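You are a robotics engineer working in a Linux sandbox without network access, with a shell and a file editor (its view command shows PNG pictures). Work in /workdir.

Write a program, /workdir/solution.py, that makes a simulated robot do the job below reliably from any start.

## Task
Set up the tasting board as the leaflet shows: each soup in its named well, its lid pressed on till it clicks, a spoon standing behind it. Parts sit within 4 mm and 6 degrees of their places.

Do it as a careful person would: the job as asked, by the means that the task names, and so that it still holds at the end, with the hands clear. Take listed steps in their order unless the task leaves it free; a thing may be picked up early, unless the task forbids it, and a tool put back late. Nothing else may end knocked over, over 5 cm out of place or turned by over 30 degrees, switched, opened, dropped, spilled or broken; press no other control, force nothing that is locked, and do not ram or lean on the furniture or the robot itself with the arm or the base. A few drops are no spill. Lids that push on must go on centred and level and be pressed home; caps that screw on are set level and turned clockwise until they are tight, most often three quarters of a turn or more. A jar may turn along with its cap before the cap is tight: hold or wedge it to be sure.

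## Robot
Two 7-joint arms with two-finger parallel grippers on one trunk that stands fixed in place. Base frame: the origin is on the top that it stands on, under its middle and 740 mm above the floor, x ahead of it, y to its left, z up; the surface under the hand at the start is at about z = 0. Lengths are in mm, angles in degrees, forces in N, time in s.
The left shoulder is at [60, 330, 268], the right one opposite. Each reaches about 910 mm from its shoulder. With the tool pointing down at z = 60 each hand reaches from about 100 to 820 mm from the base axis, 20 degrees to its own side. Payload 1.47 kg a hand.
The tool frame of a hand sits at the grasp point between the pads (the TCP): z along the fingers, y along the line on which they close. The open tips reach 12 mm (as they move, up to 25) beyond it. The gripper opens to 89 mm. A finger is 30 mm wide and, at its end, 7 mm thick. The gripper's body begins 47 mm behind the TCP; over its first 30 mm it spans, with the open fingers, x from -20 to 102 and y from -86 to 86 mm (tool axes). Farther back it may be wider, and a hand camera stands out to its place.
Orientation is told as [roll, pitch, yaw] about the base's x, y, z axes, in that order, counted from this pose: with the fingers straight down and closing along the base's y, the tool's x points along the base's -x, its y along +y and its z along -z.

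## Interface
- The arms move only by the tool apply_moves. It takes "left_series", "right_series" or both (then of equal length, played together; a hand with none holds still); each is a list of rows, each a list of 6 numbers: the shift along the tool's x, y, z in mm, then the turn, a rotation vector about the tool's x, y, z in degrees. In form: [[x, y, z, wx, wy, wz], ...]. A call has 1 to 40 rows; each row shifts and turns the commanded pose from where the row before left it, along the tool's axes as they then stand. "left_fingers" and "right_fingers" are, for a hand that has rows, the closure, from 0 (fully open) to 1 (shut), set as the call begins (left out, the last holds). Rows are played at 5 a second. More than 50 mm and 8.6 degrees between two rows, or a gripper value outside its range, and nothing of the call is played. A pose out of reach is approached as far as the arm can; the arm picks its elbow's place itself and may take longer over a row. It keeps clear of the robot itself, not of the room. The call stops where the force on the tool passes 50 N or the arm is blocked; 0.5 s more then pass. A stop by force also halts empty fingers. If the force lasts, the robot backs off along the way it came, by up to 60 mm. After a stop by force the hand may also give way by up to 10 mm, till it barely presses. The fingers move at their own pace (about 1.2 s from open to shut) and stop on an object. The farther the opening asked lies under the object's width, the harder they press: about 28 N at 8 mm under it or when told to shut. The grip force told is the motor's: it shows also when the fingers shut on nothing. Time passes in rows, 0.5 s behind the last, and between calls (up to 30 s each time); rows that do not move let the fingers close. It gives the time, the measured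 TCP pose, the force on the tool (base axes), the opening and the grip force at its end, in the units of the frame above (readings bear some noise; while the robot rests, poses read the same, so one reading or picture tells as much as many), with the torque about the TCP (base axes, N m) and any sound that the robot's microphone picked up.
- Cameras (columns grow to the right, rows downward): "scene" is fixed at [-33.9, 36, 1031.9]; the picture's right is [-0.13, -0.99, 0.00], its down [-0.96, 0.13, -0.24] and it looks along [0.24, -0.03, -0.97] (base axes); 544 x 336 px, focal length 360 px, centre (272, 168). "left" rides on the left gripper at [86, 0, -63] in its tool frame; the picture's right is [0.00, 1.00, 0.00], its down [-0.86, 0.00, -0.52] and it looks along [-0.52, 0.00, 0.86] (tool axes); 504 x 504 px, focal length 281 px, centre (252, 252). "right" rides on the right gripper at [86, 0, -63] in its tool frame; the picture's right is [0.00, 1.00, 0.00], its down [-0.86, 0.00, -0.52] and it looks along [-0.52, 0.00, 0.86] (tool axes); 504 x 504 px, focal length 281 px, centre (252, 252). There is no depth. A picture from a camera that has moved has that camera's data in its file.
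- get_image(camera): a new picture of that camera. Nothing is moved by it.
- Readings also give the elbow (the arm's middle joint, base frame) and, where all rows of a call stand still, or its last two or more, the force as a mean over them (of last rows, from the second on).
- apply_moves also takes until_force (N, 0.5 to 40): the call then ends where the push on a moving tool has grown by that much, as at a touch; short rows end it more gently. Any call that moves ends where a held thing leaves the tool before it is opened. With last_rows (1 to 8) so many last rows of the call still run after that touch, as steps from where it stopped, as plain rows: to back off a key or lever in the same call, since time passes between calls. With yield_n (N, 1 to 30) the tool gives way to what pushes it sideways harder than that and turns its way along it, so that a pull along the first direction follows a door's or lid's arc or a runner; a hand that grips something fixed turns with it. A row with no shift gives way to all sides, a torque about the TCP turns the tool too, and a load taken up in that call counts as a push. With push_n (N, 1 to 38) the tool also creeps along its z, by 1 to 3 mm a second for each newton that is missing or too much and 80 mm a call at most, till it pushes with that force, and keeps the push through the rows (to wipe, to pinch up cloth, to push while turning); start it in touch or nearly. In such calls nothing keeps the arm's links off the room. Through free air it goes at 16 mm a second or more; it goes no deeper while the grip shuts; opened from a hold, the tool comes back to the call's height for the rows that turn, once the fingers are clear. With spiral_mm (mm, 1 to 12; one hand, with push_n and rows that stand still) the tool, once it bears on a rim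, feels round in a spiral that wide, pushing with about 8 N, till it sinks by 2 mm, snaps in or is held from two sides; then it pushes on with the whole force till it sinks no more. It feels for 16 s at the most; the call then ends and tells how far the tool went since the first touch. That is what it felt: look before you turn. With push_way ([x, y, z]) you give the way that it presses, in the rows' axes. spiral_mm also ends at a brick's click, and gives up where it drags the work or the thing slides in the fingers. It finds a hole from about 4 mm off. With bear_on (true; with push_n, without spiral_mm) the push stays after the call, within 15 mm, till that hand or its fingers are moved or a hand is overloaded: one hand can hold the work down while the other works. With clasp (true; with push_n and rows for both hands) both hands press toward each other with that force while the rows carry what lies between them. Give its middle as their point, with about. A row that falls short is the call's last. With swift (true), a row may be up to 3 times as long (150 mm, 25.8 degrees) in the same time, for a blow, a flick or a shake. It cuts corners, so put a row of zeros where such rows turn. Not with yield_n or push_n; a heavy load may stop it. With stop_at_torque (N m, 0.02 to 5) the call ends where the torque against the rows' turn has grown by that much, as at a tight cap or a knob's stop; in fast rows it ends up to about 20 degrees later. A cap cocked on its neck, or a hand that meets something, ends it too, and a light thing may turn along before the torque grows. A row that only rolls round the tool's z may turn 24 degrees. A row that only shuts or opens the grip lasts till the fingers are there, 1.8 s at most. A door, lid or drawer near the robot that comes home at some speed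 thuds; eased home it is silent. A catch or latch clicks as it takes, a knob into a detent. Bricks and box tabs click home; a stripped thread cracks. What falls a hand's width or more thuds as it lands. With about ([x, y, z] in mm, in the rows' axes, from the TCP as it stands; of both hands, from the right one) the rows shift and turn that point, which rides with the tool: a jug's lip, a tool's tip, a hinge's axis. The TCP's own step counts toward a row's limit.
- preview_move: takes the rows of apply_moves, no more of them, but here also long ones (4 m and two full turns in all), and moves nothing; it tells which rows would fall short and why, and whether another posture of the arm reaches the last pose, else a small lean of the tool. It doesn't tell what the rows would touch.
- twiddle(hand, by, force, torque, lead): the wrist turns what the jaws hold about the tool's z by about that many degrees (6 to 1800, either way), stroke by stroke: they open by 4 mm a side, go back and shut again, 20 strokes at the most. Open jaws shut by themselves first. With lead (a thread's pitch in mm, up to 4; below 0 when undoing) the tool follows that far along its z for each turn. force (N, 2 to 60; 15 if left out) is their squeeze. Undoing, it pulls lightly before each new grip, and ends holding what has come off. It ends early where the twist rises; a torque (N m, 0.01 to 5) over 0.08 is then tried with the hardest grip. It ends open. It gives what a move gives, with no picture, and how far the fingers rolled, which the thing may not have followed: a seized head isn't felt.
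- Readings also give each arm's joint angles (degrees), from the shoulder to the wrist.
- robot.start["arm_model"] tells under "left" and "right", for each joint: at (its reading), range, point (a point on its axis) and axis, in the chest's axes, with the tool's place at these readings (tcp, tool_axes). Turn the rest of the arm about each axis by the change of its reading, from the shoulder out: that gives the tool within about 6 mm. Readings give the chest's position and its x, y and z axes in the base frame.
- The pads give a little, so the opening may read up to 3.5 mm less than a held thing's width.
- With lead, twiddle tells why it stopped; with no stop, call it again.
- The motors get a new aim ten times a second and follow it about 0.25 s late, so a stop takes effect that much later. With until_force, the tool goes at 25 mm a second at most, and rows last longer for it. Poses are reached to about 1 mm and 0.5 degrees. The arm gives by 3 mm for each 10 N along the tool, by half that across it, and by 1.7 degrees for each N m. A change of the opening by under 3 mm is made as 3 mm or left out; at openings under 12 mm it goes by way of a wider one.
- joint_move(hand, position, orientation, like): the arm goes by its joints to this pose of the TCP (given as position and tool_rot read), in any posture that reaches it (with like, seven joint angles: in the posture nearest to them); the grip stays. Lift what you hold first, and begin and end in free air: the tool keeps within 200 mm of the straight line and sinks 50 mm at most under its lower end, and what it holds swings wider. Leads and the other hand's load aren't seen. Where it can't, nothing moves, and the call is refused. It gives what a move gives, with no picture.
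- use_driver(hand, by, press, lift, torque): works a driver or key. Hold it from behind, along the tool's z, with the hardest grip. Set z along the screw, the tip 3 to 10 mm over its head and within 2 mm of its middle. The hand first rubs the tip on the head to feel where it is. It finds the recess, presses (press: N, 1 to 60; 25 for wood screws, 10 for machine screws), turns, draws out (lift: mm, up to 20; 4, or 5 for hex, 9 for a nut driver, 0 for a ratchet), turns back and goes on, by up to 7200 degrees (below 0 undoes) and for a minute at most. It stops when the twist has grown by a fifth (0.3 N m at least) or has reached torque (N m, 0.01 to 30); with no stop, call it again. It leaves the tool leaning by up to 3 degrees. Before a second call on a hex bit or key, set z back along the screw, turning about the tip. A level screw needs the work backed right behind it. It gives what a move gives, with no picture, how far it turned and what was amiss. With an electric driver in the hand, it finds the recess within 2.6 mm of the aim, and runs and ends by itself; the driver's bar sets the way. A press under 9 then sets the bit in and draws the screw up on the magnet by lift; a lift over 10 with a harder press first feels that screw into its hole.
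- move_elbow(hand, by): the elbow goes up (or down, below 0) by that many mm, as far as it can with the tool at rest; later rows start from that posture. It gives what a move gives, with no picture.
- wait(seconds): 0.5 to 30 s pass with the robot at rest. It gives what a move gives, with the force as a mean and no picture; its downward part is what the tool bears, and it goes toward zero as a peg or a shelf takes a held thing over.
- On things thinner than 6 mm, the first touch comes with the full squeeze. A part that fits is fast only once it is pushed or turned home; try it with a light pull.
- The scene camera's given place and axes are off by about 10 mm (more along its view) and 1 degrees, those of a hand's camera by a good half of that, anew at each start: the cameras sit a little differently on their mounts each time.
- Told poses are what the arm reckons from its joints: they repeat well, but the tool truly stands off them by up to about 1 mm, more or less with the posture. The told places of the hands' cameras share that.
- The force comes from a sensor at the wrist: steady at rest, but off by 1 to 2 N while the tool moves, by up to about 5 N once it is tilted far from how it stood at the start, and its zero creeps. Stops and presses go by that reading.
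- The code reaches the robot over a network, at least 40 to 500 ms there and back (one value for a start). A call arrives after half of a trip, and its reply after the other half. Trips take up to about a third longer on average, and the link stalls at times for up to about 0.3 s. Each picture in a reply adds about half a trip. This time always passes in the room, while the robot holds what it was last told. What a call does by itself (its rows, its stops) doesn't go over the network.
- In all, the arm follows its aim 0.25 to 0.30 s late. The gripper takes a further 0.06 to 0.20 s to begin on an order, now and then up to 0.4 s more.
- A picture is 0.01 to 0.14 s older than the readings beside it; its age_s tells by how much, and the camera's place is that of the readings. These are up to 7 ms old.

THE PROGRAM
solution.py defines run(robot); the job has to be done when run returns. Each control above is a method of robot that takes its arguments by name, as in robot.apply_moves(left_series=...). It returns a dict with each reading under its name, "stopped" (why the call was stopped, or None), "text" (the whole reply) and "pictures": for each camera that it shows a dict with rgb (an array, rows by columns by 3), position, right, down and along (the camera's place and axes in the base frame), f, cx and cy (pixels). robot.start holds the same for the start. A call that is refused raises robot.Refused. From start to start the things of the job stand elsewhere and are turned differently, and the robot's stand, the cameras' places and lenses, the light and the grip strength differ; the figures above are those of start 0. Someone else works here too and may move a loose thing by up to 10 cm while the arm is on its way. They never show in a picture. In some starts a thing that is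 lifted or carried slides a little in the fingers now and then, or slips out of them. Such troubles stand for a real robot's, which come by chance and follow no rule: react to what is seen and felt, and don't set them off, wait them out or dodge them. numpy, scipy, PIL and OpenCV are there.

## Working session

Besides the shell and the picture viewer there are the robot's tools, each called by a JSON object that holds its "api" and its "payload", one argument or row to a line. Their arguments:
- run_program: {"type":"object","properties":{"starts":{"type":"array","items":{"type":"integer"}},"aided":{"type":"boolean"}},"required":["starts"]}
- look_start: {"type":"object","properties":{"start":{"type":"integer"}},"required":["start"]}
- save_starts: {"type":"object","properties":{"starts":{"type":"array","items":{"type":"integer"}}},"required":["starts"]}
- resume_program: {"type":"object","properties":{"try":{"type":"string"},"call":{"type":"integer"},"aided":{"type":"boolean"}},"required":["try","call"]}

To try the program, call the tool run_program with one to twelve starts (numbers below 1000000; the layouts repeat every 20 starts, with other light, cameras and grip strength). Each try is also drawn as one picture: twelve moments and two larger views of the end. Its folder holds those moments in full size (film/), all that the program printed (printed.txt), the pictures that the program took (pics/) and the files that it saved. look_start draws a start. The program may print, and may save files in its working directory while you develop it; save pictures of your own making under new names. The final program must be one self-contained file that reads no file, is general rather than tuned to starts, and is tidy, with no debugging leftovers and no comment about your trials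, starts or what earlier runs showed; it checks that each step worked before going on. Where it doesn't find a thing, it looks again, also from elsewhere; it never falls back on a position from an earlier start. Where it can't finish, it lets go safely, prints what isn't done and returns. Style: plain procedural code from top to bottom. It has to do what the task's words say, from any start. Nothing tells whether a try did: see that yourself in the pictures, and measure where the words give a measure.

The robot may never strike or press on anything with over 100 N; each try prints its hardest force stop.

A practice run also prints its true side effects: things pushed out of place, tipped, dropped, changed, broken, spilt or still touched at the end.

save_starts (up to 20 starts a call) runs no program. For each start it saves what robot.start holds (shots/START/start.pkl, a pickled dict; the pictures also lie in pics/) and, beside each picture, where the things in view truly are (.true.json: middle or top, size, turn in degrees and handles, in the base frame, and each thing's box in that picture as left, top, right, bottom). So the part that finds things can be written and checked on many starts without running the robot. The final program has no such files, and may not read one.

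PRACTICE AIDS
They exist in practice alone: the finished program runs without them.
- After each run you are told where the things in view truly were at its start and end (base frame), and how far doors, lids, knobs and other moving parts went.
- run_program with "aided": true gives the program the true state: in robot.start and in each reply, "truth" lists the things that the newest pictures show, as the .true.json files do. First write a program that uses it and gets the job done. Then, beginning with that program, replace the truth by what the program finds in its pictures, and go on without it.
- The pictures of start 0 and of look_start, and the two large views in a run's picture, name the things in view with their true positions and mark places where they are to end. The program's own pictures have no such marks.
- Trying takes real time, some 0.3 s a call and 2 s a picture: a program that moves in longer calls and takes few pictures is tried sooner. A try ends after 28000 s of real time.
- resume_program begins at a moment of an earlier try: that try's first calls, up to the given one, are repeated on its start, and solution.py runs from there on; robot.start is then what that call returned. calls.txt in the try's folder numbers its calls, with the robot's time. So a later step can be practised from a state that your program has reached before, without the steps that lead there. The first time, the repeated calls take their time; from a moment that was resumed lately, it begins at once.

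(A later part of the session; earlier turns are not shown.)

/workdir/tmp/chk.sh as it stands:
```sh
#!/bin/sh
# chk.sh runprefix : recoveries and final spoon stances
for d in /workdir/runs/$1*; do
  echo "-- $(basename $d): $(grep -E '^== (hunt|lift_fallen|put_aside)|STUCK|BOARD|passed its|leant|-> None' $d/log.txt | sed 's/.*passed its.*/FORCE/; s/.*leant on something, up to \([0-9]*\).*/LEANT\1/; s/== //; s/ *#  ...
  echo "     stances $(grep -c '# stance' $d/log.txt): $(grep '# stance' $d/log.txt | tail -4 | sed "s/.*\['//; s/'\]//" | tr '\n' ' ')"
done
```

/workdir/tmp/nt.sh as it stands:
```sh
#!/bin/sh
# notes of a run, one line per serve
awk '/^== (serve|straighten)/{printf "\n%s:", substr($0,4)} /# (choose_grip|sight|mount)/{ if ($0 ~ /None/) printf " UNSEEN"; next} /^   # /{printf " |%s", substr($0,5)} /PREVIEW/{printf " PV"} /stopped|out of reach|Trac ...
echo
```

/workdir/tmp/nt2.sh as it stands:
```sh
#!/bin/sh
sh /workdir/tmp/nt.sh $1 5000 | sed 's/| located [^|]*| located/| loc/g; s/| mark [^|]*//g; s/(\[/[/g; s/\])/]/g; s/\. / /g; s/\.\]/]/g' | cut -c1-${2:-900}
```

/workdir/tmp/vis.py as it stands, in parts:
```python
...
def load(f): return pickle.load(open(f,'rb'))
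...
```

```bash
cd /workdir; awk '/== press_lid/{c++} c==3||c==2' runs/042_start40/log.txt | awk '/== press_lid/{p=1} /== serve/{p=0} p' | cut -c1-300; python3 - <<'E'
import pickle,glob
r='runs/042_start40'
last=None
for f in sorted(glob.glob(r+'/[lr][0-9]*.pkl'),key=lambda f:f[-7:]):
    d=pickle.load(open(f,'rb'))
    for t in d['truth'] or []:
        if 'lid' in t['name'] and abs(t['centre'][0]-319)<4 and abs(t['centre'][1]+47)<4:
            k=(t['centre'],t['foot_top_z'],t['tilt'],t['yaw'])
            if k!=last: print(f[-8:],k, {a:b for a,b in t.items() if a not in('centre','foot_top_z','tilt','yaw','box')} if last is None else ''); last=k
E
```

```text
== press_lid right
150 r apply {'right_fingers': 0.5} [317.8, 31.6, 84.1] [-0.1, -6.1, 90.1] F [-0.2, 0.0, 0.2] w 43.6 q [-12, 14, 64, 138, -17, 32, 155] t 232.3 
151 r apply  [317.7, 31.3, 117.1] [-0.1, -6.1, 90.2] F [0.0, 0.0, -0.2] w 43.6 q [-22, 6, 75, 137, -4, 37, 146] t 233.3 
152 r PIC split d[0.3, 1.7, -85.1] z[9.0, 54.0] yaw7.0 tilt0 | lid d[0.3, 0.7, -59.1] z[49.0, 67.0] yaw150.0 tilt0
   # lid [-0.2 -0.2  0.4  0.   0. ] 0.94
153 r apply  [317.7, 33.3, 117.8] [-0.1, 0.1, 90.1] F [0.1, 0.1, 0.2] w 43.6 q [-12, 11, 67, 131, -15, 46, 156] t 234.6 
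154 r PIC split d[0.3, -0.3, -85.8] z[9.0, 54.0] yaw7.0 tilt0 | lid d[0.3, -1.3, -59.8] z[49.0, 67.0] yaw150.0 tilt0
155 r apply  [317.6, 32.7, 99.4] [-0.1, 0.1, 90.0] F [0.1, 0.0, 0.3] w 43.6 q [-8, 14, 64, 132, -19, 43, 159] t 236.2 
156 r apply {'until_force': 4} [317.1, 33.1, 85.5] [-0.1, 0.1, 90.1] F [0.1, -0.1, 0.0] w 43.6 q [-5, 17, 61, 132, -22, 42, 161] t 237.4 
157 r apply {'until_force': 4} [317.5, 33.1, 82.0] [-0.1, 0.1, 90.1] F [0.5, -0.1, 1.9] w 43.6 q [-5, 17, 60, 132, -23, 41, 162] t 238.6 ['TOUCH']
   # touch [-0.2  0.  24.5  0.1  0.1]
158 r apply {'push_n': 12} [317.9, 33.5, 81.5] [-0.2, 0.1, 90.1] F [-0.5, -3.4, 11.2] w 43.9 q [-4, 18, 59, 132, -24, 41, 162] t 240.3 
159 r apply {'push_n': 20} [318.5, 34.0, 80.5] [0.2, 0.0, 90.1] F [-3.3, -6.1, 18.7] w 42.5 q [-4, 18, 59, 132, -23, 41, 162] t 242.7 ['heard: snap']
160 r apply  [317.5, 32.4, 88.6] [0.1, -0.3, 90.2] F [-0.2, -0.1, -0.1] w 43.6 q [-6, 16, 61, 132, -21, 42, 160] t 243.6 ['stopped in row 3 (right hand): the held thing left the tool; the commanded pose is now the measured one']
161 r apply  [318.1, 34.1, 111.8] [0.1, 0.0, 90.1] F [-0.1, -0.2, 0.3] w 43.6 q [-9, 12, 64, 131, -16, 45, 156] t 244.9 
== press_lid right
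179 r apply {'right_fingers': 0.5} [318.8, -42.2, 86.5] [0.1, -18.0, -104.9] F [1.1, -0.2, 0.0] w 43.9 q [-7, 18, 61, 128, -25, 63, -4] t 277.0 
180 r apply  [318.1, -41.8, 116.6] [0.2, -17.9, -104.9] F [1.3, -0.3, -0.3] w 43.9 q [-10, 13, 64, 127, -20, 66, -9] t 278.0 
181 r PIC corn d[-0.1, -5.2, -84.6] z[9.0, 54.0] yaw169.0 tilt0 | lid d[-0.1, -5.2, -58.6] z[49.0, 67.0] yaw134.0 tilt0
   # lid [ 0.2 -0.1  0.2  0.   0. ] 0.81
182 r apply  [317.5, -45.8, 117.5] [-0.1, -0.1, -104.8] F [-0.2, -0.2, 0.0] w 43.9 q [-14, -13, 62, 143, 16, 44, -40] t 279.8 
183 r PIC corn d[0.5, -1.2, -85.5] z[9.0, 54.0] yaw169.0 tilt0 | lid d[0.5, -1.2, -59.5] z[49.0, 67.0] yaw134.0 tilt0
184 r apply  [317.4, -45.5, 98.9] [-0.1, -0.2, -104.8] F [0.4, -0.3, -0.1] w 43.9 q [-16, -8, 64, 145, 12, 40, -36] t 281.4 
185 r apply {'until_force': 4} [317.3, -45.8, 85.0] [-0.2, -0.2, -104.8] F [0.0, -0.3, 0.2] w 43.9 q [-18, -4, 66, 145, 7, 37, -32] t 282.6 
186 r apply {'until_force': 4} [317.5, -45.0, 81.9] [-0.1, -0.1, -104.8] F [-0.4, 0.5, 2.2] w 44.5 q [-19, -3, 67, 146, 5, 36, -31] t 283.7 ['heard: snap', 'TOUCH']
   # touch [ 0.2  0.8 24.6 -0.1  0.2]
187 r apply {'push_n': 12} [318.9, -44.2, 82.0] [0.1, 0.1, -105.1] F [-1.8, -2.7, 14.6] w 39.6 q [-19, -3, 67, 146, 4, 36, -30] t 286.6 
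188 r apply  [316.9, -45.5, 107.9] [-0.1, 0.1, -104.7] F [0.2, -0.2, 0.0] w 43.6 q [-14, -11, 62, 144, 15, 42, -39] t 288.5 
r175.pkl ([319.0, -49.0, 95.0], [86.0, 104.0], 0, 133.0) {'name': 'dome lid', 'size': [57.0, 57.0, 18.0]}
r181.pkl ([318.0, -47.0, 58.0], [49.0, 67.0], 0, 134.0) 
r193.pkl ([319.0, -47.0, 58.0], [49.0, 67.0], 0, 134.0) 
```

{"api": "run_program", "payload": {
  "starts": [45,46,47,48,49,50,51,52,53,54],
  "aided": true
}}

```text
start 45: the program ran to its end; ended at 585 s after 329 calls; force stops 0; side effects: none; picture: runs/043_start45/film.png
truly, at the start (base frame, mm): tomato soup sample middle [268.0, 285.0, 23.0], turned 123.0 degrees; split pea soup sample middle [447.0, 307.0, 23.0], turned 159.0 degrees; corn soup sample middle [422.0, 444.0, 23.0], turned 9.0 degrees; black bean soup sample middle [280.0, 382.0, 23.0], turned -34.0 degrees; tasting spoon middle [428.0, -200.0, 52.0], turned -84.0 degrees; tasting spoon middle [433.0, -243.0, 52.0], turned -84.0 degrees; tasting spoon middle [438.0, -287.0, 52.0], turned -84.0 degrees; tasting spoon middle [443.0, -331.0, 52.0], turned -84.0 degrees; dome lid middle [233.0, -108.0, 9.0], turned 77.0 degrees; dome lid middle [180.0, -285.0, 9.0], turned 76.0 degrees; dome lid middle [342.0, -205.0, 9.0], turned 116.0 degrees; dome lid middle [321.0, -307.0, 9.0], turned 72.0 degrees; spoon block middle [435.0, -265.0, 11.0], turned -84.0 degrees; tasting board middle [369.0, 42.0, 12.0], turned -90.0 degrees; leaflet middle [611.0, 27.0, 133.0], turned -94.0 degrees; spoon carton middle [683.0, -258.0, 58.0], turned -88.0 degrees
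truly, at the end (base frame, mm): split pea soup sample middle [369.0, 83.0, 32.0], turned 160.0 degrees; corn soup sample middle [368.0, 3.0, 32.0], turned 8.0 degrees; black bean soup sample middle [369.0, -77.0, 32.0], turned -49.0 degrees; dome lid middle [369.0, 83.0, 57.0], turned 16.0 degrees; dome lid middle [369.0, -77.0, 57.0], turned 121.0 degrees; dome lid middle [368.0, 3.0, 57.0], turned 70.0 degrees; dome lid middle [369.0, 163.0, 57.0], turned 68.0 degrees; spoon block middle [435.0, -265.0, 11.0], turned -84.0 degrees; napkin carton middle [677.0, 462.0, 58.0], turned -92.0 degrees; spoon carton middle [677.0, -378.0, 58.0], turned -89.0 degrees; spoon carton middle [677.0, -318.0, 58.0], turned -91.0 degrees; napkin carton middle [677.0, 402.0, 58.0], turned -88.0 degrees; napkin carton middle [683.0, 522.0, 58.0], turned -88.0 degrees; spoon carton middle [683.0, -438.0, 58.0], turned -91.0 degrees; spoon carton middle [683.0, -258.0, 58.0], turned -88.0 degrees; napkin carton middle [683.0, 342.0, 58.0], turned -92.0 degrees
elbow 310 done 12 {}

start 46: the program ran to its end; ended at 727 s after 443 calls; force stops 0; side effects: none; picture: runs/043_start46/film.png
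truly, at the start (base frame, mm): tomato soup sample middle [446.0, 307.0, 23.0], turned -106.0 degrees; split pea soup sample middle [212.0, 187.0, 23.0], turned 127.0 degrees; corn soup sample middle [310.0, 271.0, 23.0], turned 78.0 degrees; black bean soup sample middle [523.0, 197.0, 23.0], turned -88.0 degrees; tasting spoon middle [529.0, -161.0, 52.0], turned -91.0 degrees; tasting spoon middle [529.0, -205.0, 52.0], turned -91.0 degrees; tasting spoon middle [528.0, -249.0, 52.0], turned -91.0 degrees; tasting spoon middle [527.0, -293.0, 52.0], turned -91.0 degrees; dome lid middle [244.0, -129.0, 9.0], turned 73.0 degrees; dome lid middle [188.0, -242.0, 9.0], turned -94.0 degrees; dome lid middle [393.0, -125.0, 9.0], turned 69.0 degrees; dome lid middle [365.0, -217.0, 9.0], turned 65.0 degrees; spoon block middle [528.0, -227.0, 11.0], turned -91.0 degrees; tasting board middle [419.0, 92.0, 12.0], turned -90.0 degrees; spoon carton middle [733.0, -208.0, 58.0], turned -88.0 degrees; leaflet middle [674.0, 87.0, 133.0], turned -93.0 degrees
truly, at the end (base frame, mm): tomato soup sample middle [418.0, 213.0, 32.0], turned -45.0 degrees; split pea soup sample middle [418.0, 133.0, 32.0], turned 10.0 degrees; corn soup sample middle [418.0, 53.0, 32.0], turned 79.0 degrees; black bean soup sample middle [419.0, -27.0, 32.0], turned -132.0 degrees; tasting spoon middle [468.0, 212.0, 55.0], turned -90.0 degrees; tasting spoon middle [468.0, 133.0, 55.0], turned -90.0 degrees; tasting spoon middle [468.0, 53.0, 55.0], turned -90.0 degrees; tasting spoon middle [468.0, -26.0, 55.0], turned -90.0 degrees; dome lid middle [418.0, 213.0, 57.0], turned 74.0 degrees; dome lid middle [419.0, -27.0, 57.0], turned -62.0 degrees; dome lid middle [418.0, 53.0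, 57.0], turned 70.0 degrees; dome lid middle [418.0, 133.0, 57.0], turned 65.0 degrees; spoon block middle [528.0, -227.0, 11.0], turned -91.0 degrees
elbow 317 done 12 {}

start 47: the program ran to its end; ended at 486 s after 331 calls; force stops 0; side effects: none; picture: runs/043_start47/film.png
truly, at the start (base frame, mm): tomato soup sample middle [216.0, 283.0, 23.0], turned -92.0 degrees; split pea soup sample middle [202.0, -17.0, 23.0], turned -46.0 degrees; corn soup sample middle [360.0, 258.0, 23.0], turned -37.0 degrees; black bean soup sample middle [455.0, 291.0, 23.0], turned 171.0 degrees; tasting spoon middle [504.0, -210.0, 52.0], turned -85.0 degrees; tasting spoon middle [508.0, -254.0, 52.0], turned -85.0 degrees; tasting spoon middle [512.0, -297.0, 52.0], turned -85.0 degrees; tasting spoon middle [516.0, -341.0, 52.0], turned -85.0 degrees; dome lid middle [277.0, -171.0, 9.0], turned 71.0 degrees; dome lid middle [284.0, -274.0, 9.0], turned 69.0 degrees; dome lid middle [401.0, -270.0, 9.0], turned 87.0 degrees; dome lid middle [369.0, -376.0, 9.0], turned 159.0 degrees; tasting board middle [419.0, -8.0, 12.0], turned -90.0 degrees; leaflet middle [663.0, -24.0, 133.0], turned -92.0 degrees; napkin carton middle [733.0, 292.0, 58.0], turned -92.0 degrees; spoon block middle [510.0, -275.0, 11.0], turned -85.0 degrees
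truly, at the end (base frame, mm): tomato soup sample middle [418.0, 113.0, 32.0], turned -32.0 degrees; split pea soup sample middle [418.0, 33.0, 32.0], turned -45.0 degrees; corn soup sample middle [418.0, -47.0, 32.0], turned -36.0 degrees; black bean soup sample middle [419.0, -127.0, 32.0], turned 169.0 degrees; tasting spoon middle [468.0, 111.0, 55.0], turned -90.0 degrees; tasting spoon middle [468.0, 33.0, 55.0], turned -90.0 degrees; tasting spoon middle [468.0, -47.0, 55.0], turned -90.0 degrees; tasting spoon middle [469.0, -127.0, 55.0], turned -90.0 degrees; dome lid middle [418.0, 33.0, 57.0], turned 25.0 degrees; dome lid middle [419.0, -127.0, 57.0], turned 159.0 degrees; dome lid middle [418.0, -47.0, 57.0], turned 42.0 degrees; dome lid middle [418.0, 113.0, 57.0], turned 158.0 degrees; spoon block middle [510.0, -275.0, 11.0], turned -85.0 degrees
elbow 361 done 12 {}

start 48: the program ran to its end; ended at 783 s after 452 calls; force stops 0; side effects: none; picture: runs/043_start48/film.png
truly, at the start (base frame, mm): tomato soup sample middle [219.0, 148.0, 23.0], turned -96.0 degrees; split pea soup sample middle [279.0, 486.0, 23.0], turned 144.0 degrees; corn soup sample middle [357.0, 335.0, 23.0], turned -116.0 degrees; black bean soup sample middle [196.0, 237.0, 23.0], turned -28.0 degrees; tasting spoon middle [636.0, -140.0, 52.0], turned -115.0 degrees; tasting spoon middle [618.0, -180.0, 52.0], turned -115.0 degrees; tasting spoon middle [600.0, -220.0, 52.0], turned -115.0 degrees; tasting spoon middle [581.0, -260.0, 52.0], turned -115.0 degrees; dome lid middle [195.0, -90.0, 9.0], turned 74.0 degrees; dome lid middle [196.0, -174.0, 9.0], turned 78.0 degrees; dome lid middle [432.0, -131.0, 9.0], turned 126.0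 degrees; dome lid middle [324.0, -257.0, 9.0], turned 12.0 degrees; tasting board middle [419.0, 92.0, 12.0], turned -90.0 degrees; leaflet middle [616.0, 133.0, 133.0], turned -89.0 degrees; spoon block middle [609.0, -200.0, 11.0], turned -115.0 degrees
truly, at the end (base frame, mm): tomato soup sample middle [419.0, 213.0, 32.0], turned -52.0 degrees; split pea soup sample middle [418.0, 133.0, 32.0], turned 144.0 degrees; corn soup sample middle [418.0, 53.0, 32.0], turned -116.0 degrees; black bean soup sample middle [418.0, -27.0, 32.0], turned -27.0 degrees; tasting spoon middle [468.0, -28.0, 55.0], turned -91.0 degrees; tasting spoon middle [469.0, 52.0, 55.0], turned -90.0 degrees; tasting spoon middle [468.0, 132.0, 55.0], turned -90.0 degrees; tasting spoon middle [468.0, 212.0, 55.0], turned -90.0 degrees; dome lid middle [419.0, 213.0, 57.0], turned 76.0 degrees; dome lid middle [418.0, -27.0, 57.0], turned 120.0 degrees; dome lid middle [418.0, 53.0, 57.0], turned 126.0 degrees; dome lid middle [418.0, 133.0, 57.0], turned 14.0 degrees; spoon block middle [609.0, -200.0, 11.0], turned -115.0 degrees
elbow 272 done 12 {}

start 49: the program ran to its end; ended at 605 s after 330 calls; force stops 0; side effects: none; picture: runs/043_start49/film.png
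truly, at the start (base frame, mm): tomato soup sample middle [250.0, 74.0, 23.0], turned 83.0 degrees; split pea soup sample middle [501.0, 487.0, 23.0], turned 153.0 degrees; corn soup sample middle [217.0, 337.0, 23.0], turned -101.0 degrees; black bean soup sample middle [372.0, 348.0, 23.0], turned -134.0 degrees; tasting spoon middle [501.0, -119.0, 52.0], turned -100.0 degrees; tasting spoon middle [493.0, -163.0, 52.0], turned -100.0 degrees; tasting spoon middle [485.0, -206.0, 52.0], turned -100.0 degrees; tasting spoon middle [477.0, -249.0, 52.0], turned -100.0 degrees; dome lid middle [233.0, -72.0, 9.0], turned 118.0 degrees; dome lid middle [269.0, -194.0, 9.0], turned 92.0 degrees; dome lid middle [378.0, -144.0, 9.0], turned 97.0 degrees; dome lid middle [369.0, -272.0, 9.0], turned 75.0 degrees; spoon block middle [489.0, -184.0, 11.0], turned -100.0 degrees; tasting board middle [419.0, 92.0, 12.0], turned -90.0 degrees; leaflet middle [645.0, 105.0, 133.0], turned -91.0 degrees; spoon carton middle [733.0, -208.0, 58.0], turned -88.0 degrees
truly, at the end (base frame, mm): tomato soup sample middle [418.0, 213.0, 32.0], turned 99.0 degrees; split pea soup sample middle [418.0, 133.0, 32.0], turned 153.0 degrees; corn soup sample middle [419.0, 53.0, 32.0], turned -101.0 degrees; black bean soup sample middle [419.0, -27.0, 32.0], turned -134.0 degrees; tasting spoon middle [468.0, 212.0, 55.0], turned -89.0 degrees; tasting spoon middle [468.0, 133.0, 55.0], turned -90.0 degrees; tasting spoon middle [468.0, 52.0, 55.0], turned -90.0 degrees; tasting spoon middle [468.0, -28.0, 55.0], turned -88.0 degrees; dome lid middle [418.0, 213.0, 57.0], turned 117.0 degrees; dome lid middle [418.0, 133.0, 57.0], turned 90.0 degrees; dome lid middle [419.0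, 53.0, 57.0], turned 97.0 degrees; dome lid middle [419.0, -27.0, 57.0], turned 30.0 degrees; spoon block middle [489.0, -184.0, 11.0], turned -100.0 degrees
elbow 362 done 12 {}

start 50: the program ran to its end; ended at 612 s after 391 calls; force stops 0; side effects: none; picture: runs/043_start50/film.png
truly, at the start (base frame, mm): tomato soup sample middle [162.0, 59.0, 23.0], turned -99.0 degrees; split pea soup sample middle [366.0, 377.0, 23.0], turned 85.0 degrees; black bean soup sample middle [223.0, 299.0, 23.0], turned -40.0 degrees; tasting spoon middle [492.0, -234.0, 52.0], turned -80.0 degrees; tasting spoon middle [499.0, -277.0, 52.0], turned -80.0 degrees; tasting spoon middle [506.0, -321.0, 52.0], turned -80.0 degrees; tasting spoon middle [514.0, -364.0, 52.0], turned -80.0 degrees; dome lid middle [238.0, -239.0, 9.0], turned 112.0 degrees; dome lid middle [169.0, -329.0, 9.0], turned 103.0 degrees; dome lid middle [392.0, -260.0, 9.0], turned 77.0 degrees; dome lid middle [303.0, -373.0, 9.0], turned 58.0 degrees; spoon block middle [503.0, -299.0, 11.0], turned -80.0 degrees; leaflet middle [600.0, 21.0, 133.0], turned -88.0 degrees; tasting board middle [369.0, -8.0, 12.0], turned -90.0 degrees; spoon carton middle [683.0, -308.0, 58.0], turned -88.0 degrees; spoon carton middle [677.0, -368.0, 58.0], turned -91.0 degrees
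truly, at the end (base frame, mm): tomato soup sample middle [368.0, 113.0, 32.0], turned -100.0 degrees; split pea soup sample middle [369.0, 33.0, 32.0], turned 85.0 degrees; corn soup sample middle [369.0, -47.0, 32.0], turned -88.0 degrees; black bean soup sample middle [369.0, -127.0, 32.0], turned -41.0 degrees; dome lid middle [369.0, -47.0, 57.0], turned 111.0 degrees; dome lid middle [369.0, -127.0, 57.0], turned 163.0 degrees; dome lid middle [369.0, 33.0, 57.0], turned 75.0 degrees; dome lid middle [368.0, 113.0, 57.0], turned 57.0 degrees; spoon block middle [503.0, -299.0, 11.0], turned -80.0 degrees; napkin carton middle [677.0, 412.0, 58.0], turned -92.0 degrees; spoon carton middle [677.0, -428.0, 58.0], turned -89.0 degrees; spoon carton middle [677.0, -368.0, 58.0], turned -91.0 degrees; napkin carton middle [683.0, 472.0, 58.0], turned -88.0 degrees; spoon carton middle [683.0, -488.0, 58.0], turned -91.0 degrees; spoon carton middle [683.0, -308.0, 58.0], turned -88.0 degrees; napkin carton middle [677.0, 532.0, 58.0], turned -92.0 degrees
elbow 415 done 12 {}

start 51: the program ran to its end; ended at 674 s after 370 calls; force stops 0; side effects: none; picture: runs/043_start51/film.png
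truly, at the start (base frame, mm): tomato soup sample middle [369.0, 309.0, 23.0], turned -120.0 degrees; split pea soup sample middle [438.0, 214.0, 23.0], turned 39.0 degrees; corn soup sample middle [474.0, 310.0, 23.0], turned -52.0 degrees; black bean soup sample middle [237.0, 184.0, 23.0], turned 179.0 degrees; tasting spoon middle [472.0, -263.0, 52.0], turned -53.0 degrees; tasting spoon middle [498.0, -298.0, 52.0], turned -53.0 degrees; tasting spoon middle [525.0, -333.0, 52.0], turned -53.0 degrees; tasting spoon middle [551.0, -368.0, 52.0], turned -53.0 degrees; dome lid middle [244.0, -178.0, 9.0], turned 54.0 degrees; dome lid middle [204.0, -327.0, 9.0], turned 74.0 degrees; dome lid middle [343.0, -233.0, 9.0], turned -150.0 degrees; dome lid middle [360.0, -351.0, 9.0], turned 76.0 degrees; tasting board middle [419.0, -8.0, 12.0], turned -90.0 degrees; spoon block middle [511.0, -316.0, 11.0], turned -53.0 degrees; leaflet middle [607.0, 20.0, 133.0], turned -93.0 degrees; spoon carton middle [733.0, -308.0, 58.0], turned -88.0 degrees
truly, at the end (base frame, mm): tomato soup sample middle [418.0, 113.0, 32.0], turned -119.0 degrees; split pea soup sample middle [419.0, 33.0, 32.0], turned 39.0 degrees; corn soup sample middle [419.0, -47.0, 32.0], turned -53.0 degrees; black bean soup sample middle [418.0, -127.0, 32.0], turned 179.0 degrees; dome lid middle [418.0, 113.0, 57.0], turned 53.0 degrees; dome lid middle [418.0, -127.0, 57.0], turned 143.0 degrees; dome lid middle [419.0, -47.0, 57.0], turned -151.0 degrees; dome lid middle [419.0, 33.0, 57.0], turned 76.0 degrees; spoon block middle [511.0, -316.0, 11.0], turned -53.0 degrees
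elbow 357 done 12 {}

start 52: the program ran to its end; ended at 1665 s after 901 calls; force stops 0; side effects: none; picture: runs/043_start52/film.png
truly, at the start (base frame, mm): tomato soup sample middle [132.0, 205.0, 23.0], turned -31.0 degrees; split pea soup sample middle [299.0, 397.0, 23.0], turned 158.0 degrees; corn soup sample middle [254.0, 312.0, 23.0], turned -38.0 degrees; black bean soup sample middle [258.0, 87.0, 23.0], turned 11.0 degrees; tasting spoon middle [450.0, -154.0, 52.0], turned -74.0 degrees; tasting spoon middle [462.0, -197.0, 52.0], turned -74.0 degrees; tasting spoon middle [474.0, -239.0, 52.0], turned -74.0 degrees; tasting spoon middle [486.0, -281.0, 52.0], turned -74.0 degrees; dome lid middle [142.0, -123.0, 9.0], turned 61.0 degrees; dome lid middle [209.0, -260.0, 9.0], turned 48.0 degrees; dome lid middle [367.0, -137.0, 9.0], turned 78.0 degrees; dome lid middle [344.0, -235.0, 9.0], turned 78.0 degrees; leaflet middle [562.0, 128.0, 133.0], turned -85.0 degrees; tasting board middle [369.0, 92.0, 12.0], turned -90.0 degrees; spoon block middle [468.0, -218.0, 11.0], turned -74.0 degrees; spoon carton middle [677.0, -268.0, 58.0], turned -91.0 degrees
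truly, at the end (base frame, mm): tomato soup sample middle [368.0, 212.0, 32.0], turned -107.0 degrees; split pea soup sample middle [368.0, 132.0, 32.0], turned -149.0 degrees; corn soup sample middle [368.0, 52.0, 32.0], turned -69.0 degrees; black bean soup sample middle [368.0, -28.0, 32.0], turned 36.0 degrees; dome lid middle [376.0, 141.0, 60.0], turned 117.0 degrees; dome lid middle [368.0, 52.0, 57.0], turned 80.0 degrees; dome lid middle [377.0, 521.0, 9.0], turned -27.0 degrees; dome lid middle [368.0, 212.0, 57.0], turned 82.0 degrees; leaflet middle [562.0, 128.0, 133.0], turned -85.0 degrees; tasting board middle [369.0, 92.0, 12.0], turned -90.0 degrees; spoon block middle [468.0, -218.0, 11.0], turned -74.0 degrees; napkin carton middle [683.0, 392.0, 58.0], turned -92.0 degrees; spoon carton middle [683.0, -208.0, 58.0], turned -88.0 degrees; napkin carton middle [677.0, 512.0, 58.0], turned -92.0 degrees; napkin carton middle [677.0, 452.0, 58.0], turned -88.0 degrees; napkin carton middle [683.0, 572.0, 58.0], turned -88.0 degrees
(robot, hand)
          ~~~~^^^^^^^^^^^^^
  File "solution.py", line 382, in look
    return make_view(hand, robot.get_image(camera=hand)["pictures"][hand])
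                           ~~~~~~~~~~~~~~~^^^^^^^^^^^^^
  File "solution.py", line 1487, in call
    if DEV['n'] > 900: raise SystemError('too many calls')
                       ^^^^^^^^^^^^^^^^^^^^^^^^^^^^^^^^^^^
SystemError: too many calls

elbow 497 done 6 {('lid', 40): 'the lid would not go into its place'}

start 53: the program ran to its end; ended at 761 s after 464 calls; force stops 0; side effects: none; picture: runs/043_start53/film.png
truly, at the start (base frame, mm): tomato soup sample middle [261.0, 197.0, 23.0], turned 114.0 degrees; split pea soup sample middle [425.0, 493.0, 23.0], turned 21.0 degrees; corn soup sample middle [294.0, 441.0, 23.0], turned -63.0 degrees; black bean soup sample middle [168.0, 271.0, 23.0], turned 29.0 degrees; tasting spoon middle [471.0, -29.0, 52.0], turned -89.0 degrees; tasting spoon middle [472.0, -73.0, 52.0], turned -89.0 degrees; tasting spoon middle [473.0, -117.0, 52.0], turned -89.0 degrees; tasting spoon middle [473.0, -161.0, 52.0], turned -89.0 degrees; dome lid middle [186.0, 47.0, 9.0], turned 89.0 degrees; dome lid middle [242.0, -156.0, 9.0], turned 92.0 degrees; dome lid middle [295.0, -33.0, 9.0], turned 120.0 degrees; dome lid middle [385.0, -87.0, 9.0], turned 94.0 degrees; spoon block middle [472.0, -95.0, 11.0], turned -89.0 degrees; tasting board middle [419.0, 192.0, 12.0], turned -90.0 degrees; leaflet middle [654.0, 187.0, 133.0], turned -84.0 degrees; spoon carton middle [733.0, -108.0, 58.0], turned -88.0 degrees
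truly, at the end (base frame, mm): tomato soup sample middle [419.0, 312.0, 32.0], turned 124.0 degrees; split pea soup sample middle [419.0, 233.0, 32.0], turned 21.0 degrees; corn soup sample middle [418.0, 153.0, 32.0], turned -63.0 degrees; black bean soup sample middle [418.0, 73.0, 32.0], turned -31.0 degrees; tasting spoon middle [469.0, 312.0, 55.0], turned -89.0 degrees; dome lid middle [419.0, 312.0, 57.0], turned 89.0 degrees; dome lid middle [419.0, 233.0, 57.0], turned 92.0 degrees; dome lid middle [418.0, 73.0, 57.0], turned 120.0 degrees; dome lid middle [418.0, 153.0, 57.0], turned 21.0 degrees; spoon block middle [473.0, -95.0, 11.0], turned -89.0 degrees
elbow 250 done 12 {}

start 54: the program ran to its end; ended at 578 s after 367 calls; force stops 0; side effects: none; picture: runs/043_start54/film.png
truly, at the start (base frame, mm): tomato soup sample middle [197.0, 163.0, 23.0], turned -159.0 degrees; split pea soup sample middle [565.0, 458.0, 23.0], turned -140.0 degrees; corn soup sample middle [394.0, 347.0, 23.0], turned 12.0 degrees; black bean soup sample middle [262.0, 375.0, 23.0], turned 169.0 degrees; tasting spoon middle [510.0, -173.0, 52.0], turned -99.0 degrees; tasting spoon middle [503.0, -216.0, 52.0], turned -99.0 degrees; tasting spoon middle [496.0, -260.0, 52.0], turned -99.0 degrees; tasting spoon middle [489.0, -303.0, 52.0], turned -99.0 degrees; dome lid middle [277.0, -111.0, 9.0], turned 59.0 degrees; dome lid middle [224.0, -232.0, 9.0], turned 102.0 degrees; dome lid middle [309.0, -20.0, 9.0], turned 91.0 degrees; dome lid middle [333.0, -218.0, 9.0], turned 118.0 degrees; spoon block middle [500.0, -238.0, 11.0], turned -99.0 degrees; tasting board middle [419.0, 92.0, 12.0], turned -90.0 degrees; leaflet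 middle [666.0, 64.0, 133.0], turned -94.0 degrees; spoon carton middle [733.0, -208.0, 58.0], turned -88.0 degrees
truly, at the end (base frame, mm): tomato soup sample middle [419.0, 213.0, 32.0], turned -142.0 degrees; split pea soup sample middle [419.0, 133.0, 32.0], turned -140.0 degrees; corn soup sample middle [418.0, 53.0, 32.0], turned 12.0 degrees; black bean soup sample middle [419.0, -27.0, 32.0], turned 109.0 degrees; dome lid middle [419.0, 213.0, 57.0], turned 62.0 degrees; dome lid middle [419.0, 133.0, 57.0], turned 17.0 degrees; dome lid middle [419.0, -27.0, 57.0], turned 119.0 degrees; spoon block middle [500.0, -238.0, 11.0], turned -99.0 degrees
elbow 316 done 12 {}
```

```bash
cd /workdir; sh tmp/chk.sh 043 | cut -c1-420; sh tmp/nt2.sh runs/043_start52 1500 | grep "serve lid" | head -3
```

```text
-- 043_start45: 
     stances 9: T0 Y-1[-1.0, -1.0] T0 Y-1[-1.0, -1.0] T0 Y-1[0.0, -1.0] T0 Y-1[-1.0, -1.0] 
-- 043_start46: hunt cup 40;BOARD;lift_fallen cup 40;put_aside left;hunt cup 40;BOARD;lift_fallen cup 40;put_aside right;hunt cup 40;BOARD;unseen-cup;
     stances 9: T0 Y0[-1.0, 0.0] T0 Y0[-1.0, 1.0] T0 Y0[-1.0, 1.0] T2 Y0[-1.0, 2.0] 
-- 043_start47: unseen-cup;
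     stances 9: T2 Y0[-1.0, -1.0] T1 Y0[-1.0, 1.0] T0 Y0[-1.0, 1.0] T0 Y0[0.0, 1.0] 
-- 043_start48: put_aside right;hunt spoon 120;BOARD;lift_fallen spoon 120;put_aside left;hunt spoon 120;BOARD;lift_fallen spoon 120;unseen-spoon;
     stances 12: T0 Y0[-1.0, 0.0] T0 Y0[-1.0, 0.0] T0 Y0[0.0, 0.0] T0 Y-1[-1.0, 0.0] 
-- 043_start49: 
     stances 10: T0 Y1[-1.0, -1.0] T0 Y0[-1.0, 0.0] T0 Y0[-1.0, -1.0] T0 Y2[-1.0, -1.0] 
-- 043_start50: hunt lid -120;BOARD;
     stances 9: T0 Y1[0.0, 0.0] T0 Y0[-1.0, 0.0] T0 Y0[-1.0, 0.0] T3 Y1[-1.0, 3.0] 
-- 043_start51: 
     stances 14: T3 Y2[0.0, 3.0] T2 Y1[1.0, 0.0] T0 Y0[-1.0, 0.0] T0 Y0[0.0, 0.0] 
-- 043_start52: hunt cup 40;BOARD;lift_fallen cup 40;put_aside left;hunt cup 40;BOARD;unseen-lid;hunt lid 40;BOARD;unseen-lid;put_aside right;hunt lid 40;BOARD;lift_fallen lid 40;put_aside left;hunt lid 40;BOARD;lift_fallen lid 40;put_aside left;hunt lid 40;BOARD;lift_fallen lid 40;put_aside left;hunt lid 40;BOARD;lift_fallen lid 40;LEANT30;LEANT32;LEANT24;put_aside left;hunt lid 40;BOARD;lift_fallen lid 40;put_aside
     stances 0: 
-- 043_start53: unseen-cup;hunt lid 120;BOARD;
     stances 19: T0 Y1[0.0, 0.0] T0 Y0[-1.0, 0.0] T0 Y0[0.0, 0.0] T0 Y-1[-1.0, 0.0] 
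-- 043_start54: unseen-lid;
     stances 13: T0 Y0[-1.0, 0.0] T0 Y0[-1.0, 0.0] T0 Y1[-1.0, 1.0] T0 Y2[-1.0, 1.0] 
serve lid 120: | held lid [-0.2 -0.9 1.1] 0.05 0.88 | seat [0.2 -0 -0.9 -0.1 -0.2] | lid [0.1 -0 -0.1] 0.96 | touch [0.5 0.3 24.7 -0.1 -0.2] SNAP
serve lid 40: UNSEEN | held lid [-4 -1 13.6] 11.05 0.76 | seat [0.1 -0.2 -6 -0 0 ] | lid [1.4 6.8 -0.7] 0.58 | BOARD [-1.2 1.7 0 0 0.1] 0.98 | loc [367.8 139.3 58.4 11.5 71.6] 0.82 | TRUE [([2.2, -0.3, 1.6], 11)] UNSEEN | held lid [-0.7 -0.6 2.1] 0.14 0.6 | held lid [0.5 -0.3 0 ] 0.16 0.63 | held lid [-0.2 -0.2 -0 ] 0.04 0.67 | held lid [0.1 0.2 -0.1] -0.02 0.72 | BOARD [-1.6 1.8 0] 0.99 | loc [266.1 85.6 11.6 179.7 -77 ] 0.95 | TRUE [([1.9, -0.6, -2.6], 180)] | fallen grip left [264.5 85.5 27.1 -30 3 ] 150.06 | BOARD [-0.3 -0 0] 0.98 | loc [371.2 484.4 11.3 176.6 -118.6] 0.95 | TRUE [([-0.2, 0.6, -2.3], 180)] | fallen grip left [370.5 483.1 26.9 -30 61.4] 146.57 | BOARD [-0.1 0.3 0] 0.98 | loc [464.8 425.9 11.6 178.5 -39.5] 0.97 | TRUE [([0.2, 2.1, -2.6], 180)] | fallen grip left [465.8 427.2 27.1 -30 230.5] 150.0 | BOARD [-0.2 -0.1 0] 0.95 | loc [455.5 522.4 11.7 178.2 179.8] 0.97 | TRUE [([-0.5, 1.6, -2.7], 180)] | fallen grip left [446.8 522.4 23.4 70 179.8] -108.22 | BOARD [0.2 0.1 0] 0.98 | loc [458.5 532.9 11.3 178.8 129.6] 0.94 | TRUE [([0.5, 1.1, -2.3], 180)] | fallen grip left [449.8 534.4 23 70 169.6] -109.08 | BOARD [0 0.3 0] 0.98 | loc [378.1 519.4 11.7 178.3 -123.4] 0.94 | TRUE [([-1.1, 1.6, -2.7], 180)] PV | fallen grip left [376.1 510.9 23.4 70 256.6] -108.41 !!858.4 ['the left forearm leant on something, up to 33 N', 'hardest press of base, trunk or arm so far: 31 N', !!860.4 ['the left forearm leant on something, up to 51 N', 'hardest press of base, trunk or
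serve lid -40: | held lid [0.6 -1.3 2.3] 0.53 0.78 | seat [0.1 0.3 -2.1 0.1 0.2] | lid [-0.5 -1.2 -0.6] 0.75 | touch [-0.3 0.7 24.4 -0 0.1] SNAP
```

```bash
cd /workdir; sed -n '/== serve lid 40/,$p' runs/043_start52/log.txt | cut -c1-250 | head -90
```

```text
== serve lid 40
== fetch lid 40
   # choose_grip lid -> ('right', array([238.3,  89. ,   7.4,   0. ,   0. ]), array([238.3,  89. ,  32.4,   0. , -15. ]), array([368. , 131.1,  81.6,   0. , -75. ])) cpu 0.81
199 r apply {'right_fingers': 0.41} [237.3, 89.0, 86.5] [0.1, 0.0, -14.8] F [-0.5, 0.2, -0.4] w 51.4 q [16, 16, 52, 130, -19, 41, -84] t 331.4 
200 r PIC 
   # sight lid 40 -> None cpu 0.09
== fetch lid 40
201 r apply  [270.0, 88.7, 259.6] [0.3, -0.1, -14.8] F [0.0, 0.1, -0.5] w 51.4 q [8, -3, 55, 113, 2, 68, -104] t 334.9 
202 r joint  [349.9, -340.2, 329.4] [-0.1, 0.1, -90.1] F [0.1, 0.4, -0.5] w 51.4 q [-1, -37, -1, 133, 0, 84, -91] t 337.0 
   # choose_grip lid -> ('right', array([ 140.2, -122.6,    7.4,    0. ,    0. ]), array([ 140.2, -122.6,   32.4,    0. , -150. ]), array([ 368. ,  131.1,   81.6,    0. , -105. ])) cpu 0.88
204 r apply {'right_fingers': 0.41} [140.0, -123.8, 86.9] [0.0, -0.1, -150.1] F [-0.4, 0.4, -0.6] w 51.4 q [37, -48, 42, 174, 39, 53, 12] t 341.8 
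205 r PIC lid d[2.0, 0.8, -77.9] z[0.0, 18.0] yaw61.0 tilt0
   # sight lid 40 -> [ 140.  -122.8    7.2    0.     0. ] cpu 0.29
206 r apply  [140.0, -122.6, 66.4] [0.0, 0.0, -150.1] F [0.0, 0.1, -0.4] w 51.4 q [42, -39, 37, 176, 34, 43, 16] t 344.2 
207 r PIC lid d[2.0, -0.4, -57.4] z[0.0, 18.0] yaw61.0 tilt0
   # sight lid 40 -> [ 139.9 -123.1    7.4    0.     0. ] cpu 0.25
208 r apply {'until_force': 4} [139.4, -123.4, 42.2] [0.0, 0.0, -150.1] F [-0.4, 0.2, -0.3] w 51.4 q [46, -30, 35, 177, 32, 32, 19] t 346.2 
209 r apply {'until_force': 4} [139.7, -123.2, 31.9] [0.0, 0.0, -150.1] F [-0.3, 0.0, -0.4] w 51.4 q [46, -25, 33, 177, 31, 28, 20] t 347.5 
210 r apply {'right_fingers': 0.68} [140.1, -122.4, 32.9] [0.0, 0.0, -150.1] F [-0.4, -0.1, 3.1] w 37.1 q [46, -26, 33, 177, 30, 28, 20] t 348.9 
== deliver right lid 40
212 r apply  [140.0, -123.2, 63.7] [0.0, 0.0, -150.1] F [-0.1, 0.2, -0.5] w 37.1 q [47, -37, 31, 176, 29, 40, 20] t 351.8 
213 r apply  [367.9, 130.6, 118.3] [-0.1, -0.1, -105.0] F [-0.4, 0.1, -0.6] w 36.8 q [28, 26, 32, 105, -17, 53, -8] t 357.6 
214 r PIC split d[0.1, 1.4, -86.3] z[9.0, 54.0] yaw-148.0 tilt0 | lid d[1.1, 0.4, -23.3] z[86.0, 104.0] yaw106.0 tilt0
   # held lid [-4.  -1.  13.6] 11.05 0.76
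   # mark [-1.9  1.6 -0.5  0.   0. ] 0.9
215 r apply  [369.4, 143.5, 114.3] [0.1, -11.2, -105.0] F [0.2, 0.2, 0.0] w 36.8 q [36, 37, 29, 88, -21, 72, -5] t 359.1 
216 r apply {'until_force': 3} [369.8, 142.5, 96.5] [0.0, -11.2, -105.0] F [0.5, 0.0, 0.0] w 36.8 q [36, 38, 29, 89, -21, 70, -4] t 360.6 
217 r apply {'until_force': 3} [369.9, 142.9, 86.7] [0.1, -11.2, -105.0] F [0.0, 0.0, -0.3] w 36.8 q [36, 39, 28, 89, -22, 68, -4] t 361.8 
   # seat [ 0.1 -0.2 -6.  -0.   0. ]
== press_lid right
218 r apply {'right_fingers': 0.5} [369.8, 142.8, 86.8] [0.0, -11.2, -105.0] F [0.2, 0.0, -0.2] w 43.8 q [36, 39, 28, 89, -22, 68, -4] t 362.8 
219 r apply  [370.1, 142.8, 115.3] [0.0, -11.1, -105.0] F [0.3, 0.0, -0.1] w 43.8 q [36, 36, 29, 88, -20, 72, -5] t 363.7 
220 r PIC split d[-2.1, -10.8, -83.3] z[9.0, 54.0] yaw-148.0 tilt0 | lid d[-0.1, -3.8, -55.3] z[44.0, 76.0] yaw106.0 tilt11
   # lid [ 1.4  6.8 -0.7  0.   0. ] 0.58
221 r apply {'right_fingers': 0.41} [369.9, 143.2, 115.6] [0.0, -11.2, -105.0] F [0.0, 0.1, -0.1] w 51.4 q [36, 36, 29, 88, -20, 72, -5] t 365.2 
222 r apply  [370.0, 142.7, 180.3] [0.0, -11.1, -105.0] F [-0.4, -0.2, -0.7] w 51.4 q [36, 33, 30, 83, -18, 80, -7] t 366.8 
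== hunt lid 40
223 r apply {'right_fingers': 0.0} [367.5, 90.7, 219.6] [0.0, 0.0, -1.3] F [-0.3, -0.1, -0.4] w 88.9 q [8, 15, 51, 106, -13, 65, -116] t 370.9 
224 r PIC 
   # BOARD [-1.2  1.7  0.   0.   0.1] 0.98
225 r apply {'right_fingers': 0.0} [370.1, 143.2, 179.9] [-0.1, 0.3, 1.8] F [-0.4, 0.5, -0.3] w 88.9 q [18, 28, 47, 97, -22, 65, -110] t 372.3 
226 r PIC split d[-2.1, -11.2, -147.9] z[9.0, 54.0] yaw-148.0 tilt0 | lid d[-0.1, -4.2, -119.9] z[44.0, 76.0] yaw106.0 tilt11
227 r apply {'right_fingers': 0.0} [370.2, 143.3, 179.8] [0.0, -0.1, -83.3] F [-0.2, 0.0, -0.4] w 88.9 q [29, 24, 33, 98, -14, 63, -30] t 375.9 
228 r PIC split d[-2.2, -11.3, -147.8] z[9.0, 54.0] yaw-148.0 tilt0 | lid d[-0.2, -4.3, -119.8] z[44.0, 76.0] yaw106.0 tilt11
229 r apply {'right_fingers': 0.0} [369.9, 143.1, 179.5] [0.1, 0.1, -168.3] F [0.2, 0.0, -0.8] w 88.9 q [40, 22, 20, 98, -8, 62, 50] t 379.5 
230 r PIC split d[-1.9, -11.1, -147.5] z[9.0, 54.0] yaw-148.0 tilt0 | lid d[0.1, -4.1, -119.5] z[44.0, 76.0] yaw106.0 tilt11
231 r apply {'right_fingers': 0.0} [370.4, 142.9, 179.7] [0.2, 0.0, 111.8] F [-0.4, 0.1, -0.8] w 88.9 q [49, 21, 8, 98, -3, 62, 127] t 382.9 
232 r PIC split d[-2.4, -10.9, -147.7] z[9.0, 54.0] yaw-148.0 tilt0 | lid d[-0.4, -3.9, -119.7] z[44.0, 76.0] yaw106.0 tilt11
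   # located [368.1 139.2  58.6  11.8  92.1] 0.87
233 r apply {'right_fingers': 0.0} [367.9, 139.2, 134.9] [0.2, 0.0, 111.9] F [-0.5, 0.2, -0.2] w 88.9 q [50, 23, 8, 103, -4, 55, 127] t 389.4 
234 r PIC split d[0.1, -7.2, -102.9] z[9.0, 54.0] yaw-148.0 tilt0 | lid d[2.1, -0.2, -74.9] z[44.0, 76.0] yaw106.0 tilt11
235 r apply {'right_fingers': 0.0} [367.7, 139.0, 134.7] [0.1, 0.2, -168.1] F [-0.2, 0.0, -0.4] w 88.9 q [39, 24, 20, 103, -10, 55, 52] t 392.8 
236 r PIC split d[0.3, -7.0, -102.7] z[9.0, 54.0] yaw-148.0 tilt0 | lid d[2.3, 0.0, -74.7] z[44.0, 76.0] yaw106.0 tilt11
237 r apply {'right_fingers': 0.0} [367.3, 138.6, 134.3] [0.2, -0.1, -83.1] F [-0.4, 0.3, -0.4] w 88.9 q [27, 26, 34, 103, -18, 56, -28] t 396.4 
238 r PIC split d[0.7, -6.6, -102.3] z[9.0, 54.0] yaw-148.0 tilt0 | lid d[2.7, 0.4, -74.3] z[44.0, 76.0] yaw106.0 tilt11
239 r apply {'right_fingers': 0.0} [367.2, 138.8, 134.7] [-0.1, 0.0, 1.8] F [-0.7, 0.1, -0.3] w 88.9 q [14, 33, 50, 102, -29, 60, -106] t 400.0 
240 r PIC split d[0.8, -6.8, -102.7] z[9.0, 54.0] yaw-148.0 tilt0 | lid d[2.8, 0.2, -74.7] z[44.0, 76.0] yaw106.0 tilt11
   # located [367.8 139.3  58.4  11.5  71.6] 0.82
   # TRUE [(array([ 2.2, -0.3,  1.6]), 11)]
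== fetch lid 40
   # choose_grip lid -> ('right', array([367.8, 139.3,  58.4,   0. ,   0. ]), array([367.8, 139.3,  83.4,   0. , -90. ]), array([368. , 131.1,  81.6,   0. , -90. ])) cpu 0.34
242 r apply {'right_fingers': 0.41} [367.2, 139.1, 138.4] [-0.2, 0.0, -90.1] F [-0.4, 0.2, -0.2] w 51.4 q [27, 26, 34, 102, -17, 57, -22] t 406.7 
243 r PIC split d[0.8, -7.1, -106.4] z[9.0, 54.0] yaw-148.0 tilt0 | lid d[2.8, -0.1, -78.4] z[44.0, 76.0] yaw106.0 tilt11
   # sight lid 40 -> [367.2 135.4  58.7   0.    0. ] cpu 0.42
244 r apply  [367.6, 134.2, 118.2] [-0.2, 0.0, -90.1] F [-0.2, 0.0, -0.4] w 51.4 q [27, 27, 34, 104, -18, 54, -21] t 408.9 
245 r PIC split d[0.4, -2.2, -86.2] z[9.0, 54.0] yaw-148.0 tilt0 | lid d[2.4, 4.8, -58.2] z[44.0, 76.0] yaw106.0 tilt11
   # sight lid 40 -> None cpu 0.32
== fetch lid 40
   # choose_grip lid -> ('right', array([ 366.2, -136.4,    7.4,    0. ,    0. ]), array([ 366.2, -136.4,   32.4,    0. ,  -45. ]), array([368. , 131.1,  81.6,   0. , -75. ])) cpu 0.37
247 r apply {'right_fingers': 0.41} [365.3, -136.6, 87.1] [0.1, 0.1, -45.0] F [-0.2, -0.1, -0.3] w 51.4 q [6, -7, 27, 150, 6, 36, -107] t 412.9 
248 r PIC lid d[1.7, -0.4, -78.1] z[0.0, 18.0] yaw78.0 tilt0
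   # sight lid 40 -> [ 366.3 -136.7    7.3    0.     0. ] cpu 0.26
249 r apply  [365.6, -137.1, 66.9] [0.2, 0.0, -45.1] F [-0.2, -0.1, -0.4] w 51.4 q [5, -3, 28, 151, 3, 32, -105] t 414.9 
250 r PIC lid d[1.4, 0.1, -57.9] z[0.0, 18.0] yaw78.0 tilt0
   # sight lid 40 -> [ 366.4 -136.9    7.3    0.     0. ] cpu 0.23
251 r apply {'until_force': 4} [366.6, -137.2, 41.9] [0.2, 0.0, -45.1] F [-0.3, 0.4, -0.1] w 51.4 q [5, 2, 27, 151, -2, 27, -101] t 417.1 
252 r apply {'until_force': 4} [366.8, -136.8, 32.1] [0.2, 0.0, -45.1] F [-0.4, 0.0, -0.2] w 51.4 q [5, 4, 27, 151, -4, 25, -100] t 418.4 
253 r apply {'right_fingers': 0.68} [367.2, -136.7, 33.0] [0.2, 0.0, -45.1] F [-0.1, -0.1, 2.3] w 37.1 q [5, 4, 27, 151, -4, 25, -100] t 419.8 
== deliver right lid 40
255 r apply  [366.3, -137.0, 64.4] [0.2, 0.0, -45.1] F [-0.3, 0.0, -0.5] w 37.1 q [5, -3, 28, 151, 2, 31, -105] t 422.0 
256 r apply  [367.2, 130.2, 119.1] [0.1, 0.1, -74.8] F [-0.3, 0.2, -0.2] w 37.1 q [23, 28, 37, 105, -20, 54, -35] t 427.5 
257 r PIC split d[0.8, 1.8, -87.1] z[9.0, 54.0] yaw-148.0 tilt0 | lid d[2.8, 8.8, -59.1] z[44.0, 76.0] yaw106.0 tilt11 | lid d[1.8, -0.2, -24.1] z[86.0, 104.0] yaw48.0 tilt0
   # held lid [-0.7 -0.6  2.1] 0.14 0.6
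   # mark [ 1.3 -4.6 -1.1  0.   0. ] 0.31
258 r apply  [367.7, 129.8, 121.1] [0.1, 0.1, -74.8] F [-0.2, 0.0, -0.7] w 37.1 q [23, 27, 38, 105, -20, 54, -36] t 428.8 
259 r apply  [368.1, 130.9, 121.0] [0.1, 0.1, -74.8] F [-0.2, 0.1, -0.7] w 37.1 q [23, 28, 37, 105, -20, 54, -35] t 429.6 
260 r PIC split d[-0.1, 1.1, -89.0] z[9.0, 54.0] yaw-148.0 tilt0 | lid d[1.9, 8.1, -61.0] z[44.0, 76.0] yaw106.0 tilt11 | lid d[0.9, 0.1, -24.0] z[88.0, 106.0] yaw48.0 tilt0
   # held lid [ 0.5 -0.3  0. ] 0.16 0.63
   # mark [-3.5  2.  -1.4  0.   0. ] 0.33
261 r apply  [368.3, 130.1, 138.3] [0.1, 0.1, -74.8] F [0.1, 0.0, -0.5] w 37.1 q [23, 26, 38, 104, -19, 56, -36] t 431.2 
```

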